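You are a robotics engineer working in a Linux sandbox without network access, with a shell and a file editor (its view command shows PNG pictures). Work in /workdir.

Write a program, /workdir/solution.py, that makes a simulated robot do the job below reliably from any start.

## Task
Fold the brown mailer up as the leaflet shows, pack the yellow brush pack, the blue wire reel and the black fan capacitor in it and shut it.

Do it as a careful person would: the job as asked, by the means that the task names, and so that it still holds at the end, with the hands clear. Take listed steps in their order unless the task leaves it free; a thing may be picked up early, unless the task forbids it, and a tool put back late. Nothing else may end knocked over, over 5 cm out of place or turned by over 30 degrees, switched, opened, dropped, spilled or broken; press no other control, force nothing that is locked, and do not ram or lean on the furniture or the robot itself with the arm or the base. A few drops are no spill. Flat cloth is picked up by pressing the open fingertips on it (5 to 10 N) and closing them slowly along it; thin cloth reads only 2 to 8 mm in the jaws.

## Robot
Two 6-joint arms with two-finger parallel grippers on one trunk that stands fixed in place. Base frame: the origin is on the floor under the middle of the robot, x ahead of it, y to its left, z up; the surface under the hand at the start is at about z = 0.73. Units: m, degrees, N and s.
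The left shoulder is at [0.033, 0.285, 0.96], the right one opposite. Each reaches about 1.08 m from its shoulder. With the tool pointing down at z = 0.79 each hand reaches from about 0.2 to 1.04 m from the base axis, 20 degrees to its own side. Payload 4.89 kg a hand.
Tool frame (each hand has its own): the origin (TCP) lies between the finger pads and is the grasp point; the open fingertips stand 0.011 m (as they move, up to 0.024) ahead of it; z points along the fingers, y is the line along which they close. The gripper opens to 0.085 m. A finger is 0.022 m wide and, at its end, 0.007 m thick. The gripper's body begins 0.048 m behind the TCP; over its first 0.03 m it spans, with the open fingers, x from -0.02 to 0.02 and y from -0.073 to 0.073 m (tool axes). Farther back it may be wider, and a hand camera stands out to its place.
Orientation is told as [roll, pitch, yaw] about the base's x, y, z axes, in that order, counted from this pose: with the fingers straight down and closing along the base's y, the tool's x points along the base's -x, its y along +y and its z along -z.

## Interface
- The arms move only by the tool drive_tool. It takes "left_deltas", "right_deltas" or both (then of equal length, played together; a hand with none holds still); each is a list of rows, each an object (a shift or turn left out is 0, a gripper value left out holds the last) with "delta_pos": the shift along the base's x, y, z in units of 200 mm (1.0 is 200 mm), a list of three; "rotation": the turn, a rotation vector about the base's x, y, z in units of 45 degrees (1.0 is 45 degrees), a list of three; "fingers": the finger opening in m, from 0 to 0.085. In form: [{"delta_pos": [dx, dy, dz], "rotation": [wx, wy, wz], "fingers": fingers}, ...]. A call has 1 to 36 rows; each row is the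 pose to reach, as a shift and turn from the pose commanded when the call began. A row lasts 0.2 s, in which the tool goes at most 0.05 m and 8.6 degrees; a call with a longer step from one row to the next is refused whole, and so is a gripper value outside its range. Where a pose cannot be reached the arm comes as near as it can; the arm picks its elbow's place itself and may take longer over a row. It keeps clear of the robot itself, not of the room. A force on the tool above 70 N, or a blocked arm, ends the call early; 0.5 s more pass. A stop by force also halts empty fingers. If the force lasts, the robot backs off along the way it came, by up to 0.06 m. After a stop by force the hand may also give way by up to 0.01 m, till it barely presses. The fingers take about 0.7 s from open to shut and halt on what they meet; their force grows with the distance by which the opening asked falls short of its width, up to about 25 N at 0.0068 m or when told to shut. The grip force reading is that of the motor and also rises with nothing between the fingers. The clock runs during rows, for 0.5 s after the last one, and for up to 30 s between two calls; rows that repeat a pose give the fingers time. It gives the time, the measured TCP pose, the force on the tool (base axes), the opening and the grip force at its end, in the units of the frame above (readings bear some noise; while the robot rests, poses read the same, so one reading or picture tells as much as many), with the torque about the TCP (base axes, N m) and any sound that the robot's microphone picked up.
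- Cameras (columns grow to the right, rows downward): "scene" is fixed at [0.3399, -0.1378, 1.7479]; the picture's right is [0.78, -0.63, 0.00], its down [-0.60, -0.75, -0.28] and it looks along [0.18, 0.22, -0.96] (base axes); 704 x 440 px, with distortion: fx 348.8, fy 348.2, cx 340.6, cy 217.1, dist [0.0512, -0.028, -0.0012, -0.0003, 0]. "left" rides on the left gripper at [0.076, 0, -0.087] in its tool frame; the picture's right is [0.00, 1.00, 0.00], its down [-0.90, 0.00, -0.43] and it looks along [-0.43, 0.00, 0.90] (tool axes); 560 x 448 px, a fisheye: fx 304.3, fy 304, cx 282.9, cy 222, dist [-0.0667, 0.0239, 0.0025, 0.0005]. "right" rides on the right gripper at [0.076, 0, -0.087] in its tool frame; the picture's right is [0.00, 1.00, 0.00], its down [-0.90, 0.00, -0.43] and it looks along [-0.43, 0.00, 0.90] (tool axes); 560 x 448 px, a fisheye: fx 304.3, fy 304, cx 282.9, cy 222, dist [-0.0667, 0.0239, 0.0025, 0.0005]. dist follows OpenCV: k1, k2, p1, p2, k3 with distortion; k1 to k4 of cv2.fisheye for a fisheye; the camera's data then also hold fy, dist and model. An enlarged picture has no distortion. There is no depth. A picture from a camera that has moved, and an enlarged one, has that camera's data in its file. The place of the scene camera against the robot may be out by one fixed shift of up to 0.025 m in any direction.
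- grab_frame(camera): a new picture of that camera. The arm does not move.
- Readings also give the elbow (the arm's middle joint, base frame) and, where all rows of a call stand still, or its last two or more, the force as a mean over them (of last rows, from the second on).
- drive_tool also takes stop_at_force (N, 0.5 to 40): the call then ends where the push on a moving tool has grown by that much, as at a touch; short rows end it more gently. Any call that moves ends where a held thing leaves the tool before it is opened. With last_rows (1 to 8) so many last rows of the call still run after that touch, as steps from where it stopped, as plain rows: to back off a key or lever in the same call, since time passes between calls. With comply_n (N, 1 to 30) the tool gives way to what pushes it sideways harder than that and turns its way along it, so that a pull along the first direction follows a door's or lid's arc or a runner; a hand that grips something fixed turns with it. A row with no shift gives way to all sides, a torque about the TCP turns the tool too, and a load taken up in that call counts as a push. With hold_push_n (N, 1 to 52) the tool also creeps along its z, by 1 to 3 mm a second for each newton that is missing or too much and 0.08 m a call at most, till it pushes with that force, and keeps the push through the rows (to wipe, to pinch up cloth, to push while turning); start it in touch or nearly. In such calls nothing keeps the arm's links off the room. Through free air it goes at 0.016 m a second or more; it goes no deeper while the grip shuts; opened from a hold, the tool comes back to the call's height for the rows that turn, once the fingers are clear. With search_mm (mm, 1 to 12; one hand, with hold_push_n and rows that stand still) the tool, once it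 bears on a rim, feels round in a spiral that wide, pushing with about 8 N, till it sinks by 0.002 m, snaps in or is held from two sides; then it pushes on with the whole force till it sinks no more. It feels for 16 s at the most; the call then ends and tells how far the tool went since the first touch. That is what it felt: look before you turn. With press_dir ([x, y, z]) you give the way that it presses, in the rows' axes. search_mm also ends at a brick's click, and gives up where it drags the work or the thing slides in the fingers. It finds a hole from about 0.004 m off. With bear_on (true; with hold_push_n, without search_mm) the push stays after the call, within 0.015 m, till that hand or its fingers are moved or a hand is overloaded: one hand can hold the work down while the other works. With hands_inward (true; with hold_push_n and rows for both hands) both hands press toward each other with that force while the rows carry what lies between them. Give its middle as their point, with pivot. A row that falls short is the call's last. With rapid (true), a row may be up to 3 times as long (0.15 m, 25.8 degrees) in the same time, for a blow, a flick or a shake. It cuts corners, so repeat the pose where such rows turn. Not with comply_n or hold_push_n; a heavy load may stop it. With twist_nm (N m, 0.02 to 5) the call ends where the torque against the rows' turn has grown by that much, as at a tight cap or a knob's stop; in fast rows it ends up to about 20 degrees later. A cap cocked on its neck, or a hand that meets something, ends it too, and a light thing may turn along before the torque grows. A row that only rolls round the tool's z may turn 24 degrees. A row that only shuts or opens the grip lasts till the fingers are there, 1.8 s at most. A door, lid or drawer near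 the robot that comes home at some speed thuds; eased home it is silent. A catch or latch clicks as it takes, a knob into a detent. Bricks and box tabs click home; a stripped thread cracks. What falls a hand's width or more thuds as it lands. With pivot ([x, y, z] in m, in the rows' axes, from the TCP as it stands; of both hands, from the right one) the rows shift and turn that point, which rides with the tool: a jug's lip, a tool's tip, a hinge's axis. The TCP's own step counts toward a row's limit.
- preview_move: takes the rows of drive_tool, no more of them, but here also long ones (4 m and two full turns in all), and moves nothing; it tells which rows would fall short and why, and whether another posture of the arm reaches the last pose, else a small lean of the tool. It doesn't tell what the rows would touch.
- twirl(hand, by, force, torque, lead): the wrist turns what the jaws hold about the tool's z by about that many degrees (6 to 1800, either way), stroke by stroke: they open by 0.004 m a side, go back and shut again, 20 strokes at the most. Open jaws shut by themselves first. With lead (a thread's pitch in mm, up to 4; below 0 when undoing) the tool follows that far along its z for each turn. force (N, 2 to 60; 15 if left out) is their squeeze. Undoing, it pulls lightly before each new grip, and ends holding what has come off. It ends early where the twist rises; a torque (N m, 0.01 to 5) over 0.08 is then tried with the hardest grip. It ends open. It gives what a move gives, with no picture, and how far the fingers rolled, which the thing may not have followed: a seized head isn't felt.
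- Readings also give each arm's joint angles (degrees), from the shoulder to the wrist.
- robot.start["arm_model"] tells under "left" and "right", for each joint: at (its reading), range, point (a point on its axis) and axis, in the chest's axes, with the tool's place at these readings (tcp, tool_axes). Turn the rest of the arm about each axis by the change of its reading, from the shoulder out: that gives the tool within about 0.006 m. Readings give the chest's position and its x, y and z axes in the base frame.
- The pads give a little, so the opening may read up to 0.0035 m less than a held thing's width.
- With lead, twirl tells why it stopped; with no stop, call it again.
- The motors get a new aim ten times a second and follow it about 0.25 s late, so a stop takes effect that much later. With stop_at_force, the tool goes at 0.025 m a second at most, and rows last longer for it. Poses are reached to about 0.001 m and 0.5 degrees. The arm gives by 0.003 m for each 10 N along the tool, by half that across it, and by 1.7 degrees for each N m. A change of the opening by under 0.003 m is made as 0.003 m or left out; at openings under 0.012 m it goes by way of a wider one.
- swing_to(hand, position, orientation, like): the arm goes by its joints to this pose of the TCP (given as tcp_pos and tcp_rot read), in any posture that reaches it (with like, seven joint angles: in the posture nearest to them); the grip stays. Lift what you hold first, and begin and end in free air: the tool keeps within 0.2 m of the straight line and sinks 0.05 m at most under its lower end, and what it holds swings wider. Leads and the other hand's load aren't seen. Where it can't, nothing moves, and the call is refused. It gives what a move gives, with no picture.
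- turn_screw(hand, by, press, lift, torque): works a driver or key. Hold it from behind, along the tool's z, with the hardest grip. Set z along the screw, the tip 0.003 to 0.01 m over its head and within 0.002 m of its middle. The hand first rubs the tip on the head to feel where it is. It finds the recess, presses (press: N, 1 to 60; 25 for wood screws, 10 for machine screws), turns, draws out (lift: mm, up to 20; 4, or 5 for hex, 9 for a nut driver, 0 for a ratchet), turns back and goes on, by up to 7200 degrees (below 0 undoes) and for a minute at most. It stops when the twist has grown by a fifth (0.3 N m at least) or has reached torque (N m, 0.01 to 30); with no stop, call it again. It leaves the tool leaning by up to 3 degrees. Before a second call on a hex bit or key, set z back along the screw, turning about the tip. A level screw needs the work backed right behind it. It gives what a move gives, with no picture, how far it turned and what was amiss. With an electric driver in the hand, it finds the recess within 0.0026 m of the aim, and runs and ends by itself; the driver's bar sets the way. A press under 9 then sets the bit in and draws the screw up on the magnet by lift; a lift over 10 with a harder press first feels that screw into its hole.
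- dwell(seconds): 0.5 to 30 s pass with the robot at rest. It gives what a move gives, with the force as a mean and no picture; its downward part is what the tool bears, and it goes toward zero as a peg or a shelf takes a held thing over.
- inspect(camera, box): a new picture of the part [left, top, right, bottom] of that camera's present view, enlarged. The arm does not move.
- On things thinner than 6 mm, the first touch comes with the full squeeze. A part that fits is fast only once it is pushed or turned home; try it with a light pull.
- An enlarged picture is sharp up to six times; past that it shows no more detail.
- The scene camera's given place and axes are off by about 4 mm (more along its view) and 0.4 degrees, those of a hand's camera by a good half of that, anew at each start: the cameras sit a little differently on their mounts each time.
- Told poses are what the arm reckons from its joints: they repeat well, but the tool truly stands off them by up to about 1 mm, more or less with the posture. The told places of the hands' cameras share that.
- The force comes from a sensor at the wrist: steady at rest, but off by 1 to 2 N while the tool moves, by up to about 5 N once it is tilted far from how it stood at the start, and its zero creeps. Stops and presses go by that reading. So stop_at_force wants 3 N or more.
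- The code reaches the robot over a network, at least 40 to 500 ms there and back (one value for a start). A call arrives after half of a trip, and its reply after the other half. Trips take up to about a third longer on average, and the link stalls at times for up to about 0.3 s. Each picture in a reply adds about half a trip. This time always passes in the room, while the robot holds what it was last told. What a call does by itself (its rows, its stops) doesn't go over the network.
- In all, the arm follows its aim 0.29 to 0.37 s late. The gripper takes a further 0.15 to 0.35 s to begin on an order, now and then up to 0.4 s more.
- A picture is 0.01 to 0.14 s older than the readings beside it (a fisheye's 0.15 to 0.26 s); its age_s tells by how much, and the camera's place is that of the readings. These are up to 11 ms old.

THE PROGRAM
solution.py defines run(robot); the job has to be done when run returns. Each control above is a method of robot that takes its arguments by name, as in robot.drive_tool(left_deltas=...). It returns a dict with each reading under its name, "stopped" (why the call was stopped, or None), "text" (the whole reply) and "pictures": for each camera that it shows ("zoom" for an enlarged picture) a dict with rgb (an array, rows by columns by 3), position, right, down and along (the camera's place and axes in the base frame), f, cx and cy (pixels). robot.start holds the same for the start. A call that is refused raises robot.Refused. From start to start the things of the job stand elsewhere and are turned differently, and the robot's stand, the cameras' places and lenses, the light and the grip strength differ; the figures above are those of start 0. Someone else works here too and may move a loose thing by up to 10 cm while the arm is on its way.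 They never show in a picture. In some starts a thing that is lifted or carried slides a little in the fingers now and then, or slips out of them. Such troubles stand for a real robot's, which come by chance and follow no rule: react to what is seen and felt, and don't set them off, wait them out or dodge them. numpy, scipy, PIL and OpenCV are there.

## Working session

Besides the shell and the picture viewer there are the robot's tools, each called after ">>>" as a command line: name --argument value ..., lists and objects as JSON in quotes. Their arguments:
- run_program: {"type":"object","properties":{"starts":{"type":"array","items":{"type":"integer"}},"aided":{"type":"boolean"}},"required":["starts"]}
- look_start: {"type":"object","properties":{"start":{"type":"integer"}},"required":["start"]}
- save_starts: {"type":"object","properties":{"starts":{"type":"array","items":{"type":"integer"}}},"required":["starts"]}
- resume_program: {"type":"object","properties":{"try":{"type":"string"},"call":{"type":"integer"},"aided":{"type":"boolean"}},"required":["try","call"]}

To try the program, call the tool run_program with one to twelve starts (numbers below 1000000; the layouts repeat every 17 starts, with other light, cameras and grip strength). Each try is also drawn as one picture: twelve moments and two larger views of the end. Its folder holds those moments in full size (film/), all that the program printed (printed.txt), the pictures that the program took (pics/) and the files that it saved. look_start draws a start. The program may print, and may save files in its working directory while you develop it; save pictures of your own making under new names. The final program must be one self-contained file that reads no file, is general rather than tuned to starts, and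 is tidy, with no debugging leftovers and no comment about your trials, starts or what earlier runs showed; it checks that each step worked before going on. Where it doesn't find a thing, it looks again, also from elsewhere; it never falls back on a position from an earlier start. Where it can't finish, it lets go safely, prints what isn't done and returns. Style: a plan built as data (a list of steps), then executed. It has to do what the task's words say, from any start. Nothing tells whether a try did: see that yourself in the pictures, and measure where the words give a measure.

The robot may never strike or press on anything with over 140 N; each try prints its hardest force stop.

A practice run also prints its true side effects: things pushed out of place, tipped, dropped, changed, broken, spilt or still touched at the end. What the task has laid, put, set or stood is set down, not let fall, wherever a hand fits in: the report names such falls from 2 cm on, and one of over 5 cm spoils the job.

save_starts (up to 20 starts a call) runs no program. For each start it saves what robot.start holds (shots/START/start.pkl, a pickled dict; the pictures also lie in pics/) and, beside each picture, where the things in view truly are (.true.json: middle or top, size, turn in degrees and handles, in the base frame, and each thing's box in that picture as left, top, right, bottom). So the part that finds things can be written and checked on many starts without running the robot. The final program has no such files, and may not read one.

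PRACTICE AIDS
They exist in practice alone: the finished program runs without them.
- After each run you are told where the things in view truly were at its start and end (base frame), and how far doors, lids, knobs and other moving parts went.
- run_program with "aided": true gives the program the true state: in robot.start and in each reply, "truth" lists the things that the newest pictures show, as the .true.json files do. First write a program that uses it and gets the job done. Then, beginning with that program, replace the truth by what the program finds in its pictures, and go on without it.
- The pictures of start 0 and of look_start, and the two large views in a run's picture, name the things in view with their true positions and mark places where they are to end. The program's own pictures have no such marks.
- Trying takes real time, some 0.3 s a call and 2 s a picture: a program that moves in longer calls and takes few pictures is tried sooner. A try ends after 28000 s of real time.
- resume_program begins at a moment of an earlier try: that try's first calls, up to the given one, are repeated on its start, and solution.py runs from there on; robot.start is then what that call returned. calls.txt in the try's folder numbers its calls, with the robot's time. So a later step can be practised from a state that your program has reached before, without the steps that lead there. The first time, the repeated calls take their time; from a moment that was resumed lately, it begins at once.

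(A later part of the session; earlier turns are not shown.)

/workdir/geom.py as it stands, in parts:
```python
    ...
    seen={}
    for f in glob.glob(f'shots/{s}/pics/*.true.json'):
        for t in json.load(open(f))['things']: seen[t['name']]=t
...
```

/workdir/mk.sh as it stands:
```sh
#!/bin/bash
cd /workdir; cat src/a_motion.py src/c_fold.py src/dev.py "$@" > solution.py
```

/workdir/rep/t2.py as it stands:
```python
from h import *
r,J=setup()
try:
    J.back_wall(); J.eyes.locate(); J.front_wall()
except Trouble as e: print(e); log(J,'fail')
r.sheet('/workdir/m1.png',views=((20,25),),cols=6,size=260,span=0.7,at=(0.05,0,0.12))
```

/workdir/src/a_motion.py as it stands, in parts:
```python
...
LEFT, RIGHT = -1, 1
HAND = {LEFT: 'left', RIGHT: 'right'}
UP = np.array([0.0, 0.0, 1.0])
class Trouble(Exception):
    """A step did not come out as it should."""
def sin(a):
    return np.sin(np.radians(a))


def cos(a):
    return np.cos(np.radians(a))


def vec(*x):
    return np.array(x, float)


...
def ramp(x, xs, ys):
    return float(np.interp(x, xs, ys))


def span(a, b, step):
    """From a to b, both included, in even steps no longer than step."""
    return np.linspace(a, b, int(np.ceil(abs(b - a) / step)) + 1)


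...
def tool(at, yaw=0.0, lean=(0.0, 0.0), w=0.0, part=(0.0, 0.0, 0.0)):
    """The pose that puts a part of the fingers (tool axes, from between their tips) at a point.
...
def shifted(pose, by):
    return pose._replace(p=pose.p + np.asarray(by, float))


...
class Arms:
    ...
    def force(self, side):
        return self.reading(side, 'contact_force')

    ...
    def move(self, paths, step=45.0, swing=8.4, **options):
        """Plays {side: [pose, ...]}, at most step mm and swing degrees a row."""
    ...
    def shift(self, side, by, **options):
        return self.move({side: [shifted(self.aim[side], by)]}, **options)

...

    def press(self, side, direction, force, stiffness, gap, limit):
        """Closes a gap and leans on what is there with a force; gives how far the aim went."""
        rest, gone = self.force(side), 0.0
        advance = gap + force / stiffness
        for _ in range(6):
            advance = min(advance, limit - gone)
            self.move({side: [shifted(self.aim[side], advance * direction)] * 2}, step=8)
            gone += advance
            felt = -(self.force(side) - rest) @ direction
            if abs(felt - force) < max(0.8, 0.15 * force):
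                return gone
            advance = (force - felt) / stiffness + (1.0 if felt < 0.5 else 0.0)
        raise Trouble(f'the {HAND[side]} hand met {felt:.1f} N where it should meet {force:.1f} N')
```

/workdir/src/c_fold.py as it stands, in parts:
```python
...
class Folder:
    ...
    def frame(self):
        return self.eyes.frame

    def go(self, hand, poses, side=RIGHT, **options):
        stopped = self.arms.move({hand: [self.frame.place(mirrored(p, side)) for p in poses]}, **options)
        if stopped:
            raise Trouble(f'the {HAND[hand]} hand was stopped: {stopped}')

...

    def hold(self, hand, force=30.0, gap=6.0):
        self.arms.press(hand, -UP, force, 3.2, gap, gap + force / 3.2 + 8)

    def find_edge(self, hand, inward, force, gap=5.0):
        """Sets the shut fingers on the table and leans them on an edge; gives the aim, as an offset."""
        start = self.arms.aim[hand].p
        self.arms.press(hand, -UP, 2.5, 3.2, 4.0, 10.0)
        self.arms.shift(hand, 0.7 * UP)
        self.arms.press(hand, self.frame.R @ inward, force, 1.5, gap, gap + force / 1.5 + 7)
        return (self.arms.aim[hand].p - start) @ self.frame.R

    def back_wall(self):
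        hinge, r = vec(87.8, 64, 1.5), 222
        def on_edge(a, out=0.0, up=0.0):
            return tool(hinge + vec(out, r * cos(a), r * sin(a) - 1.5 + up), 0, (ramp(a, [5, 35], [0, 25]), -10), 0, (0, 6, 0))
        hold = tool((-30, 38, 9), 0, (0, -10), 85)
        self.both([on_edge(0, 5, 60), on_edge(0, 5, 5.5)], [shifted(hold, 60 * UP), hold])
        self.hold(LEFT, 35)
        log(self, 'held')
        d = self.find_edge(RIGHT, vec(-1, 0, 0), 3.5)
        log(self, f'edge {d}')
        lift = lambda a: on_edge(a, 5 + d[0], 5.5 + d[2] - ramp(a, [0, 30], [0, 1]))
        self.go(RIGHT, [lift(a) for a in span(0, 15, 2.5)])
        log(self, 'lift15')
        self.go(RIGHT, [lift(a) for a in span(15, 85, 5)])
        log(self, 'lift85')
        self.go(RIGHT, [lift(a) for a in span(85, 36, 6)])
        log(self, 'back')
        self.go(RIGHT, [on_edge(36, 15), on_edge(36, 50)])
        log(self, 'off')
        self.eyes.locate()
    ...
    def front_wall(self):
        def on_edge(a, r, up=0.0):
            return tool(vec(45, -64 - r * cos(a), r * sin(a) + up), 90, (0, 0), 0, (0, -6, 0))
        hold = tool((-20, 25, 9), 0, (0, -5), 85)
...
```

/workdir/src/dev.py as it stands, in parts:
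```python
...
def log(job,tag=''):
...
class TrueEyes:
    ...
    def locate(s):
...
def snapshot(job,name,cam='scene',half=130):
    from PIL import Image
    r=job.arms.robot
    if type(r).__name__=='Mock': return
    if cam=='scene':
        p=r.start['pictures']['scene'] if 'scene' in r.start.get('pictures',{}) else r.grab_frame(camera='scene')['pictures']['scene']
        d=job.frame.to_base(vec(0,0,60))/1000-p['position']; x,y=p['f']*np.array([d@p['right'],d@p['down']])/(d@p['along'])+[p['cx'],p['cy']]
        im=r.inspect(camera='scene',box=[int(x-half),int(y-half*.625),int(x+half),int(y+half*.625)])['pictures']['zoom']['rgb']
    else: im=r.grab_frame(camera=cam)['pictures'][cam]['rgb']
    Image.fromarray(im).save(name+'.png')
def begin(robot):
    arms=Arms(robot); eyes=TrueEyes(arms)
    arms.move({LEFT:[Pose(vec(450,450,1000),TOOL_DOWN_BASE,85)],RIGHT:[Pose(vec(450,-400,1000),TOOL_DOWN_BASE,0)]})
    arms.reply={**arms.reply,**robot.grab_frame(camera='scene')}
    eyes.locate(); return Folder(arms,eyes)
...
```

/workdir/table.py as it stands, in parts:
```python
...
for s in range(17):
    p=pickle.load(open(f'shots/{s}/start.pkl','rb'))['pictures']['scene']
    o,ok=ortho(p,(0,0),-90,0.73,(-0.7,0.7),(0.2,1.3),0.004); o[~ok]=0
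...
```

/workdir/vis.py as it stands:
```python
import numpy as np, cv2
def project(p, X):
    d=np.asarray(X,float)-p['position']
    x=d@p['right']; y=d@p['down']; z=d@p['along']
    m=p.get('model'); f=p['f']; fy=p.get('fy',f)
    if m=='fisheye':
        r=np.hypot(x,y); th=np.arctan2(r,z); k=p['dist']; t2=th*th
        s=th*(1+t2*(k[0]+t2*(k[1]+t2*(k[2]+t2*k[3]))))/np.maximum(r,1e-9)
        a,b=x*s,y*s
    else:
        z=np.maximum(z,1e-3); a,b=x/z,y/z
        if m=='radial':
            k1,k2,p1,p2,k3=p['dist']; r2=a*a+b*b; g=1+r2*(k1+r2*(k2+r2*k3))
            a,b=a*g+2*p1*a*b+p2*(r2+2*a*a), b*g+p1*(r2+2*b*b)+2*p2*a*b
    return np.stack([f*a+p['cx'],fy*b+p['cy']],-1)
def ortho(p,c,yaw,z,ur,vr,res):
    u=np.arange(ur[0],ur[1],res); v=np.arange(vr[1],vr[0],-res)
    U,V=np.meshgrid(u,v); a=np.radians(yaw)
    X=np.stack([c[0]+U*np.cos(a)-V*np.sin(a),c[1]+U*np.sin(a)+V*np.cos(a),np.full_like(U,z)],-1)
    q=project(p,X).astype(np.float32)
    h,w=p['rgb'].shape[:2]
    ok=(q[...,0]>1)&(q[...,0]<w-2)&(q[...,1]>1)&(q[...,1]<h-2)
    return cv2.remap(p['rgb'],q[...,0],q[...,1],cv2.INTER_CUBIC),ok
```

```bash
cd /workdir && python3 - <<'E'
s=open('src/a_motion.py').read()
s=s[:s.index("    def press(self")]+'''    def press(self, side, direction, force, stiffness, gap, limit, rest=None):
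        """Closes a gap and leans on what is there with a force; gives how far the aim went."""
        rest = self.force(side) if rest is None else rest
        gone = 0.0
        for attempt in range(8):
            felt = -(self.force(side) - rest) @ direction
            if abs(felt - force) < max(0.6, 0.1 * force):
                return gone
            advance = (force - felt) / stiffness + (gap if attempt == 0 else 1.0 if felt < 0.5 else 0.0)
            advance = min(advance, limit - gone)
            self.move({side: [shifted(self.aim[side], advance * direction)] * 2}, step=8)
            gone += advance
        raise Trouble(f'the {HAND[side]} hand met {felt:.1f} N where it should meet {force:.1f} N')

    def bear_down(self, side, force, gap, sideways):
        """Presses down with a force, and sideways on the work with no more than the push asked."""
        rest = self.force(side)
        self.press(side, -UP, force, 3.2, gap, gap + force / 3.2 + 8)
        for _ in range(3):
            excess = (self.force(side) - rest + sideways) * vec(1, 1, 0)
            if np.linalg.norm(excess) < 1.5:
                break
            self.move({side: [shifted(self.aim[side], excess / 3.5)] * 2})
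'''
open('src/a_motion.py','w').write(s)
s=open('src/c_fold.py').read()
s=s[:s.index("    def hold(self")]+'''    def hold(self, hand, force=30.0, sideways=(0, 0, 0)):
        self.arms.bear_down(hand, force, 6.0, self.frame.R @ vec(*sideways))

    def take_edge(self, hand, inward, force, stiffness=1.6):
        """Sets the shut fingers on the table, leans them on an edge and lifts it just clear.
        Gives how far they went inward and down, and the force reading in free air."""
        arms, rest, inward = self.arms, self.arms.force(hand), self.frame.R @ inward
        down = arms.press(hand, -UP, 2.0, 3.2, 4.5, 10.0)
        gone = arms.press(hand, inward, force + 1.0, stiffness, 5.0, 14.0 + force / stiffness, rest)
        log(self, f'edge {down:.1f} {gone:.1f}')
        arms.shift(hand, 3.0 * UP)
        gone += arms.press(hand, inward, force, stiffness, 0.0, 5.0, rest)
        log(self, f'edge2 {down:.1f} {gone:.1f}')
        return gone, down - 0.6, rest

'''+s[s.index("    def back_wall(self"):]
s=s.replace("""        self.hold(LEFT, 35)
        log(self, 'held')
        d = self.find_edge(RIGHT, vec(-1, 0, 0), 3.5)
        log(self, f'edge {d}')
        lift = lambda a: on_edge(a, 5 + d[0], 5.5 + d[2] - ramp(a, [0, 30], [0, 1]))
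        self.go(RIGHT, [lift(a) for a in span(0, 15, 2.5)])""","""        self.hold(LEFT, 45)
        log(self, 'held')
        gone, down, rest = self.take_edge(RIGHT, vec(-1, 0, 0), 4.5, 1.2)
        lift = lambda a: on_edge(a, 5 - gone, 5.5 - down - ramp(a, [0, 30], [0, 1]))
        self.go(RIGHT, [lift(a) for a in span(2, 15, 2.5)])""")
s=s.replace("""return tool(vec(45, -64 - r * cos(a), r * sin(a) + up), 90, (0, 0), 0, (0, -6, 0))""","""return tool(vec(45, -64 - r * cos(a), r * sin(a) + up), 90, (ramp(a, [2, 9], [0, 18]), 0), 0, (0, -6, 0))""")
s=s.replace("""        self.hold(LEFT, 35)
        log(self, 'held')
        d = self.find_edge(RIGHT, vec(0, 1, 0), 8)
        log(self, f'edge {d}')
        lift = lambda a: on_edge(a, 78.1 - d[1] + ramp(a, [25, 60], [0, 3]), 5.5 + d[2])
        self.go(RIGHT, [lift(a) for a in span(0, 25, 4)])""","""        self.hold(LEFT, 45, (0, -4, 0))
        log(self, 'held')
        gone, down, rest = self.take_edge(RIGHT, vec(0, 1, 0), 10)
        lift = lambda a: on_edge(a, 78.1 - gone + ramp(a, [25, 60], [0, 3]), 5.5 - down)
        self.go(RIGHT, [lift(a) for a in span(4, 25, 3)])""")
open('src/c_fold.py','w').write(s)
E
cat > ex/e7.py <<'E'
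def run(robot):
    J=begin(robot); A=J.arms
    try:
        J.back_wall(); J.eyes.locate(); J.front_wall()
    except Trouble as e: print(e); log(J,'fail')
E
./mk.sh ex/e7.py; cd rep; python3 t2.py | grep -v '^   '
```

```text
4 held:  | 530 0 731 -90.0 t0 L[-0.  0.8 47.1] R[-0. 0. -0.]
7 edge 4.5 9.6:  | 530 0 731 -89.9 t0 L[-0.  0.7 47.1] R[5.8 0.2 2.2]
9 edge2 4.5 8.6:  | 530 0 731 -89.8 t0 L[-0.1 0.7 47.1] R[4.1 0.3 -0.2]
11 lift15: B=10 lid=7 | 530 0 731 -89.8 t0 L[-0.1 0.6 47.1] R[4. -0.1 -1.2]
14 lift85: B=77 lid=9 tuck=1 | 530 0 731 -89.8 t0 L[-0.3 0.6 47. ] R[5.1 1.1 2. ]
17 back: B=34 | 530 0 731 -89.7 t0 L[-0.3 0.6 47. ] R[3.1 -1.6 -1.4]
18 off: B=29 | 530 0 731 -89.7 t0 L[-0.3 0.6 47. ] R[0. 0. -0.]
23 under: B=27 lid=-1 | 530 0 731 -89.7 t0 L[0.1 -0. 25.3] R[-0. 0. -0.]
25 push45: B=46 lid=2 | 530 0 732 -89.8 t0 L[0.1 -0. 25.3] R[0.2 0.2 -0.3]
28 push95: B=91 lid=7 tuck=1 lfe=1 lo=1 | 530 0 733 -89.7 t1 L[0.1 -0. 25.3] R[0.  0.9 -0.5]
30 push146: B=137 lid=14 tuck=2 lbe=-4 rbe=-4 | 530 0 731 -89.9 t0 L[0.1 -0.1 25.3] R[0. 1.5 0.9]
39 free: B=79 | 529 0 731 -90.1 t0 L[0.1 -0.1 25.3] R[0. -0. -0.]
46 held: B=76 | 529 0 731 -90.1 t0 L[0.  3.4 44.6] R[0. 0. -0.]
49 edge 6.2 11.9: B=74 | 529 0 731 -90.0 t0 L[-0.  3.2 44.6] R[0.1 -10.2  2.2]
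50 edge2 6.2 11.9: F=2 B=74 | 529 0 731 -90.0 t0 L[-0.  3.2 44.6] R[0.3 -10.  -0.3]
52 lift25: F=20 B=74 | 529 0 731 -89.9 t0 L[-0.1 3.7 44.5] R[1.8 -12.3  0.2] Rerr[ 0.6 -7.3  0. ]
54 lift65: F=63 B=73 | 530 0 731 -89.8 t0 L[-0.1 3.7 44.5] R[-0.3 -5.6 4.6]
58 under: F=25 B=72 | 530 0 731 -89.8 t0 L[-0.1 3.4 44.5] R[-0. -0. -0.]
61 over: F=139 B=72 lfe=-6 rfe=-6 | 530 0 731 -89.7 t0 L[-0.1 3.1 44.5] R[0. -4.5 9. ]
69 free: F=83 B=71 | 530 0 731 -89.7 t0 L[-0.1 2.7 44.5] R[0. 0. -0.]
```

>>> run_program --starts '[4,21]' --aided true

```text
start 4: the program ran to its end; ended at 96 s after 42 calls; force stops 0; side effects: spares box is still touched; picture: runs/019_start4/film.png
truly, at the start (base frame, m): brown mailer middle [0.53, 0.081, 0.731], turned -90.0 degrees; yellow brush pack middle [0.509, -0.268, 0.738], turned -179.0 degrees; brown mailer inside top [0.534, 0.081, 0.733], turned -90.0 degrees; blue wire reel middle [0.604, -0.215, 0.738], turned -136.0 degrees; black fan capacitor middle [0.59, 0.395, 0.738], turned 106.0 degrees; brown mailer right inner wall middle [0.531, -0.138, 0.731], turned to 0.0 degrees (shut 90.0, open 0.0); brown mailer right back ear middle [0.63, -0.047, 0.731], turned to 0.0 degrees (shut 90.0, open 0.0); brown mailer right wall top middle [0.531, -0.099, 0.731], turned to 0.0 degrees (shut 90.0, open 0.0); brown mailer right lid wing middle [0.73, -0.037, 0.731], turned to 0.0 degrees (shut 90.0, open 0.0); brown mailer right outer wall middle [0.531, -0.059, 0.731], turned to 0.0 degrees (shut 90.0, open 0.0); brown mailer left outer wall middle [0.529, 0.221, 0.731], turned to 0.0 degrees (shut 90.0, open 0.0); brown mailer left wall top middle [0.529, 0.261, 0.731], turned to 0.0 degrees (shut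 90.0, open 0.0); brown mailer left front ear middle [0.43, 0.21, 0.731], turned to -0.0 degrees (shut 90.0, open 0.0); brown mailer left inner wall middle [0.529, 0.3, 0.731], turned to 0.0 degrees (shut 90.0, open 0.0); brown mailer left back ear middle [0.628, 0.211, 0.731], turned to 0.0 degrees (shut 90.0, open 0.0); brown mailer front wall middle [0.429, 0.081, 0.731], turned to 0.0 degrees (shut 90.0, open 0.0)
truly, at the end (base frame, m): brown mailer middle [0.529, 0.082, 0.731], turned -89.0 degrees; yellow brush pack middle [0.509, -0.268, 0.738], turned -179.0 degrees; brown mailer inside top [0.533, 0.082, 0.733], turned -89.0 degrees; blue wire reel middle [0.604, -0.215, 0.738], turned -136.0 degrees; black fan capacitor middle [0.59, 0.395, 0.738], turned 106.0 degrees; brown mailer left outer wall middle [0.527, 0.222, 0.731], turned to 0.0 degrees (shut 90.0, open 0.0); brown mailer back wall middle [0.63, 0.083, 0.731], turned to 0.0 degrees (shut 90.0, open 0.0); brown mailer right front ear middle [0.461, -0.048, 0.766], turned to -0.8 degrees (shut 90.0, open 0.0); brown mailer front wall middle [0.46, 0.081, 0.767], turned to 81.6 degrees (shut 90.0, open 0.0); brown mailer left back ear middle [0.627, 0.212, 0.732], turned to 0.0 degrees (shut 90.0, open 0.0); brown mailer left front ear middle [0.458, 0.21, 0.766], turned to -0.8 degrees (shut 90.0, open 0.0); brown mailer left wall top middle [0.527, 0.262, 0.732], turned to 0.0 degrees (shut 90.0, open 0.0); brown mailer left inner wall middle [0.526, 0.301, 0.732], turned to -0.0 degrees (shut 90.0, open 0.0); brown mailer right outer wall middle [0.531, -0.058, 0.732], turned to 0.0 degrees (shut 90.0, open 0.0); brown mailer lid middle [0.729, 0.084, 0.732], turned to 0.0 degrees (shut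 90.0, open 0.0); brown mailer left lid wing middle [0.727, 0.204, 0.732], turned to -0.0 degrees (shut 90.0, open 0.0)
truly, parts that move: brown mailer right inner wall turns from 90 (shut) to 0 (open) degrees: 0 at the start, 0 to 0 on the way, 0 at the end; brown mailer right back ear turns from 90 (shut) to 0 (open) degrees: 0 at the start, 0 to 0 on the way, 0 at the end; brown mailer right wall top turns from 90 (shut) to 0 (open) degrees: 0 at the start, 0 to 0 on the way, -0 at the end; brown mailer right lid wing turns from 90 (shut) to 0 (open) degrees: 0 at the start, -0.1 to 0 on the way, -0 at the end; brown mailer right outer wall turns from 90 (shut) to 0 (open) degrees: 0 at the start, 0 to 0 on the way, 0 at the end; brown mailer left outer wall turns from 90 (shut) to 0 (open) degrees: 0 at the start, -0.1 to 0 on the way, 0 at the end; brown mailer left wall top turns from 90 (shut) to 0 (open) degrees: 0 at the start, 0 to 0.2 on the way, 0 at the end; brown mailer left front ear turns from 90 (shut) to 0 (open) degrees: -0 at the start, -10.5 to -0 on the way, -0.8 at the end
11 held:  | 530 81 731 -90.0 t0 L[-0.4 0.1 40.6] R[-0.2 -0.3 0.4]
13 edge 5.1 9.7:  | 530 81 731 -90.0 t0 L[-0.6 0.4 41. ] R[5. -0.4 3.4]
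14 edge2 5.1 9.7:  | 530 81 731 -90.0 t0 L[-0.9 0.1 41.3] R[4.3 -0.5 -0.1]
17 lift15: B=10 lid=7 | 530 81 731 -90.0 t0 L[-1.4 0.2 40.6] R[3.3 -0.4 -1.7]
21 lift85:  | 530 81 731 -90.0 t0 L[-0.7 0.2 40.9] R[-0.5 0.5 0.2]
24 back:  | 530 81 731 -90.0 t0 L[-0.7 0.2 40.9] R[-0.1 -0.1 0.4]
25 off:  | 530 81 731 -90.0 t0 L[-1.8 0. 41.7] R[-0.7 0.2 0.1]
34 under:  | 529 82 732 -90.0 t0 L[1.9 -1.1 25.7] R[-0.4 0.3 0.3]
36 push45:  | 529 82 732 -90.0 t0 L[2.2 -1.6 25. ] R[-0.5 -0.3 0.1]
40 push95:  | 529 82 732 -90.0 t0 L[2. -2.1 25.6] R[-0.1 0.4 0.3]
43 push146:  | 529 82 732 -90.0 t0 L[1.6 -1.7 24.9] R[-0.2 0.1 0.8]
53 free:  | 529 82 732 -90.0 t0 L[1.3 -2.1 25.5] R[-0.2 -0.5 0.6]
66 held:  | 529 82 731 -90.0 t0 L[-0.4 6.3 42.3] R[-0.1 0.4 0.2]
74 edge 6.0 8.9:  | 529 82 731 -90.0 t0 L[-0.4 6.9 42.1] R[1.1 -9.7 4.2]
75 edge2 6.0 8.9: F=1 | 529 82 731 -90.0 t0 L[-0.2 6.9 41.8] R[0.2 -9.2 -0.7]
77 lift25: F=20 | 529 82 731 -89.0 t0 L[-0.1 7.7 42. ] R[-1.1 -8.6 -0.6]
80 lift65: F=62 | 529 82 731 -89.0 t0 L[-0.1 7.3 42.2] R[1.1 -7.1 5.3]
84 under: F=28 | 529 82 731 -89.0 t0 L[0.  6.2 42.8] R[-0.2 -1.3 -1.5]
87 over: F=140 lfe=-8 rfe=-8 | 529 82 731 -89.0 t0 L[-0.2 7.2 42.1] R[1.2 -8.4 5. ]
96 free: F=82 lfe=-1 rfe=-1 | 529 82 731 -89.0 t0 L[-0.4 4.9 42.3] R[-0.8 -1.3 -1.8]

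start 21: the program ran to its end; ended at 96 s after 44 calls; force stops 0; side effects: spares box is still touched; spares box left side is still touched; picture: runs/019_start21/film.png
truly, at the start (base frame, m): brown mailer middle [0.53, 0.081, 0.731], turned -90.0 degrees; yellow brush pack middle [0.509, -0.268, 0.738], turned -179.0 degrees; brown mailer inside top [0.534, 0.081, 0.733], turned -90.0 degrees; blue wire reel middle [0.604, -0.215, 0.738], turned -136.0 degrees; black fan capacitor middle [0.59, 0.395, 0.738], turned 106.0 degrees; brown mailer left lid wing middle [0.729, 0.202, 0.731], turned to 0.0 degrees (shut 90.0, open 0.0); brown mailer left back ear middle [0.628, 0.211, 0.731], turned to 0.0 degrees (shut 90.0, open 0.0); brown mailer right inner wall middle [0.531, -0.138, 0.731], turned to 0.0 degrees (shut 90.0, open 0.0); brown mailer right wall top middle [0.531, -0.099, 0.731], turned to 0.0 degrees (shut 90.0, open 0.0); brown mailer left wall top middle [0.529, 0.261, 0.731], turned to 0.0 degrees (shut 90.0, open 0.0); brown mailer left inner wall middle [0.529, 0.3, 0.731], turned to 0.0 degrees (shut 90.0, open 0.0); brown mailer left outer wall middle [0.529, 0.221, 0.731], turned to 0.0 degrees (shut 90.0, open 0.0); brown mailer right outer wall middle [0.531, -0.059, 0.731], turned to 0.0 degrees (shut 90.0, open 0.0); brown mailer lid middle [0.729, 0.082, 0.731], turned to 0.0 degrees (shut 90.0, open 0.0); brown mailer back wall middle [0.63, 0.082, 0.731], turned to -0.0 degrees (shut 90.0, open 0.0); brown mailer right back ear middle [0.63, -0.047, 0.731], turned to 0.0 degrees (shut 90.0, open 0.0)
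truly, at the end (base frame, m): brown mailer middle [0.529, 0.082, 0.731], turned -89.0 degrees; yellow brush pack middle [0.509, -0.268, 0.738], turned -179.0 degrees; brown mailer inside top [0.533, 0.082, 0.733], turned -89.0 degrees; blue wire reel middle [0.604, -0.215, 0.738], turned -136.0 degrees; black fan capacitor middle [0.59, 0.395, 0.738], turned 106.0 degrees; brown mailer left outer wall middle [0.528, 0.222, 0.731], turned to 0.0 degrees (shut 90.0, open 0.0); brown mailer back wall middle [0.63, 0.083, 0.731], turned to 0.0 degrees (shut 90.0, open 0.0); brown mailer left back ear middle [0.627, 0.212, 0.732], turned to 0.0 degrees (shut 90.0, open 0.0); brown mailer front wall middle [0.429, 0.081, 0.732], turned to 0.0 degrees (shut 90.0, open 0.0); brown mailer right front ear middle [0.431, -0.048, 0.732], turned to 0.0 degrees (shut 90.0, open 0.0); brown mailer left wall top middle [0.527, 0.262, 0.732], turned to 0.1 degrees (shut 90.0, open 0.0); brown mailer left front ear middle [0.429, 0.209, 0.732], turned to 0.0 degrees (shut 90.0, open 0.0); brown mailer left inner wall middle [0.527, 0.301, 0.732], turned to 0.1 degrees (shut 90.0, open 0.0); brown mailer right outer wall middle [0.531, -0.058, 0.732], turned to 0.0 degrees (shut 90.0, open 0.0); brown mailer lid middle [0.729, 0.084, 0.732], turned to 0.0 degrees (shut 90.0, open 0.0); brown mailer left lid wing middle [0.728, 0.203, 0.732], turned to -0.0 degrees (shut 90.0, open 0.0)
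truly, parts that move: brown mailer left lid wing turns from 90 (shut) to 0 (open) degrees: 0 at the start, -0.1 to 0 on the way, -0 at the end; brown mailer left back ear turns from 90 (shut) to 0 (open) degrees: 0 at the start, 0 to 0 on the way, 0 at the end; brown mailer right inner wall turns from 90 (shut) to 0 (open) degrees: 0 at the start, 0 to 0 on the way, 0 at the end; brown mailer right wall top turns from 90 (shut) to 0 (open) degrees: 0 at the start, 0 to 0 on the way, -0 at the end; brown mailer left wall top turns from 90 (shut) to 0 (open) degrees: 0 at the start, 0 to 0.1 on the way, 0.1 at the end; brown mailer left inner wall turns from 90 (shut) to 0 (open) degrees: 0 at the start, 0 to 0.1 on the way, 0.1 at the end; brown mailer left outer wall turns from 90 (shut) to 0 (open) degrees: 0 at the start, -0.1 to 0 on the way, 0 at the end; brown mailer right outer wall turns from 90 (shut) to 0 (open) degrees: 0 at the start, 0 to 0 on the way, 0 at the end
10 held:  | 530 81 731 -90.0 t0 L[0.4 -0. 40.8] R[-0.1 -0.2 0.7]
19 edge 3.8 9.1:  | 530 81 731 -90.0 t0 L[0.2 0.2 40.7] R[4.8 0.7 2.6]
20 edge2 3.8 9.1:  | 530 81 731 -90.0 t0 L[-0.1 0. 41. ] R[4.4 1.1 0.1]
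22 lift15: B=10 lid=7 | 530 81 731 -90.0 t0 L[-0.9 -0.4 41.8] R[3.3 -0.1 -1.1]
26 lift85:  | 530 81 731 -90.0 t0 L[-0.1 -0.2 40.5] R[0.1 0.7 0.2]
29 back:  | 530 81 731 -90.0 t0 L[-0.5 -0.3 40.6] R[0.2 -0.3 0. ]
30 off:  | 530 81 731 -90.0 t0 L[-1.8 -0.5 41.1] R[-0.3 0.6 -0.1]
40 under:  | 529 82 732 -90.0 t0 L[-0.2 0.1 25.8] R[0.4 0.7 -0.5]
43 push45:  | 529 82 732 -90.0 t0 L[0.  0. 25.9] R[0.8 0.7 -0.9]
46 push95:  | 529 82 732 -90.0 t0 L[-0.2 0.2 25.2] R[0.5 0.9 -0.5]
48 push146:  | 529 82 732 -90.0 t0 L[0.  0.1 25.8] R[0.  0.9 -0.3]
58 free:  | 529 82 732 -90.0 t0 L[-1.8 -0.2 25.7] R[0.  0.7 -1. ]
68 held:  | 529 82 731 -90.0 t0 L[-0.7 2.8 39.5] R[0.3 0.5 0.4]
74 edge 6.7 10.1:  | 529 82 731 -89.0 t0 L[-0.6 3.6 39.1] R[2.9 -10.2  4.9]
76 edge2 6.7 10.1: F=1 | 529 82 731 -89.0 t0 L[-0.5 3.4 39.2] R[1.6 -9.5 -0.3]
78 lift25:  | 529 82 731 -89.0 t0 L[-0.8 3.2 39.1] R[0.  0.6 -0.8]
80 lift65:  | 529 82 731 -89.0 t0 L[-0.4 3.5 39. ] R[0.2 -0. -0.8]
84 under:  | 529 82 731 -89.0 t0 L[-0.4 2.7 39.5] R[0.7 -0.6 2.1]
88 over:  | 529 82 731 -89.0 t0 L[0.6 5.2 38.8] R[0.8 -0.6 1.9]
96 free:  | 529 82 731 -89.0 t0 L[-0.5 5.7 38.3] R[1. -0.4 2.4]
```

```bash
cd /workdir && ls -l --time-style=full-iso runs/019*/calls.txt runs/02*/calls.txt
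```

```text
-rw-r--r-- 1 agent agent 900 1970-01-01 00:00:00.000000000 +0000 runs/019_start21/calls.txt
-rw-r--r-- 1 agent agent 858 1970-01-01 00:00:00.000000000 +0000 runs/019_start4/calls.txtls: cannot access 'runs/02*/calls.txt': No such file or directory
```

```bash
cd /workdir && cat > /tmp/lay.py <<'E'
import sys; sys.path.insert(0,'/workdir')
import numpy as np,pickle,cv2,json,glob
from vis import *
ims=[]
for s in range(17):
    st=pickle.load(open(f'shots/{s}/start.pkl','rb')); p=st['pictures']['scene']; p={k:(np.array(v) if isinstance(v,list) else v) for k,v in p.items()}
    im,ok=ortho(p,(0,0),-90,0.73,(-0.75,0.75),(0.15,1.2),0.004); im[~ok]=0
    g=cv2.GaussianBlur(im.astype(np.float32),(0,0),0.7); ch=g/(g.sum(2,keepdims=True)+20)
    d=np.abs(ch[4:]-ch[:-4]).sum(2); pr=np.quantile(d[:,40:-40],0.55,axis=1); xs=1.2-0.004*(np.arange(len(pr))+2); m=(xs>0.28)&(xs<0.65); xe=xs[m][pr[m].argmax()]
    seen={}
    for f in glob.glob(f'shots/{s}/pics/*.true.json'):
        for t in json.load(open(f))['things']: seen[t['name']]=t
    print(s,'xe %.3f'%xe,' '.join(f"{n.split()[-1]}({1000*(seen[n]['centre'][0]-xe):.0f},{1000*seen[n]['centre'][1]:.0f},{seen[n].get('yaw'):.0f})" for n in('brown mailer','yellow brush pack','blue wire reel','black fan capacitor') if n in seen),seen['brown mailer']['foot_top_z'],np.round(p['position'],2),round(p['f']))
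    r=int((1.2-xe)/0.004); im[r,::6]=(0,255,0); cv2.putText(im,str(s),(3,20),0,0.7,(255,255,0),2); ims.append(im)
ims+=[ims[0]*0]*3
cv2.imwrite('m1.png',np.vstack([np.hstack(ims[i:i+5]) for i in range(0,20,5)])[...,::-1])
E
python3 /tmp/lay.py
```

```text
0 xe 0.392 mailer(177,61,-54) pack(135,-327,49) reel(290,-299,-168) capacitor(192,329,138) [0.73, 0.733] [ 0.34 -0.14  1.75] 349
1 xe 0.556 mailer(127,56,-81) pack(88,-346,118) reel(263,-274,70) capacitor(192,376,116) [0.73, 0.733] [ 0.54 -0.24  1.78] 438
2 xe 0.344 mailer(130,119,-70) pack(152,-244,-27) reel(235,-189,-89) capacitor(223,447,-126) [0.73, 0.733] [0.37 0.05 1.8 ] 390
3 xe 0.400 mailer(152,105,-116) pack(148,-265,-127) reel(292,-303,126) capacitor(215,382,-179) [0.73, 0.733] [0.37 0.21 1.74] 322
4 xe 0.352 mailer(178,81,-90) pack(157,-268,-179) reel(252,-215,-136) capacitor(238,395,106) [0.73, 0.733] [ 0.31 -0.01  1.78] 419
5 xe 0.496 mailer(115,-4,-76) pack(169,-382,-13) reel(275,-325,22) capacitor(225,313,35) [0.73, 0.733] [ 0.6  -0.24  1.76] 423
6 xe 0.436 mailer(155,105,-119) pack(126,-237,37) reel(287,-173,-67) capacitor(209,458,-44) [0.73, 0.733] [0.51 0.06 1.8 ] 326
7 xe 0.464 mailer(232,-85,-98) pack(128,-429,155) reel(275,-438,167) capacitor(177,248,-19) [0.73, 0.733] [ 0.48 -0.01  1.79] 460
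8 xe 0.412 mailer(176,27,-49) pack(117,-339,105) reel(239,-346,-121) capacitor(151,289,34) [0.73, 0.733] [ 0.42 -0.11  1.77] 329
9 xe 0.496 mailer(176,56,-121) pack(118,-311,55) reel(294,-274,4) capacitor(186,325,142) [0.73, 0.733] [ 0.55 -0.3   1.72] 457
10 xe 0.460 mailer(179,30,-58) pack(93,-370,121) reel(223,-349,-57) capacitor(152,301,-101) [0.73, 0.733] [ 0.39 -0.4   2.09] 549
11 xe 0.552 mailer(149,-71,-100) pack(181,-365,-115) reel(270,-321,150) capacitor(155,337,116) [0.73, 0.733] [ 0.55 -0.19  1.77] 383
12 xe 0.388 mailer(208,-42,-74) pack(156,-395,166) reel(307,-379,114) capacitor(186,334,114) [0.73, 0.733] [0.46 0.06 1.82] 312
13 xe 0.512 mailer(190,20,-121) pack(113,-351,98) reel(277,-322,-100) capacitor(188,340,-21) [0.73, 0.733] [ 0.39 -0.11  1.75] 337
14 xe 0.512 mailer(143,59,-85) pack(147,-249,83) reel(284,-278,99) capacitor(201,433,18) [0.73, 0.733] [0.42 0.18 2.12] 596
15 xe 0.348 mailer(233,77,-31) pack(144,-347,-32) reel(280,-331,-161) capacitor(157,389,48) [0.73, 0.733] [ 0.35 -0.01  1.81] 341
16 xe 0.508 mailer(188,23,-142) pack(172,-337,-177) reel(291,-390,-87) capacitor(158,281,64) [0.73, 0.733] [0.54 0.13 1.75] 406
```

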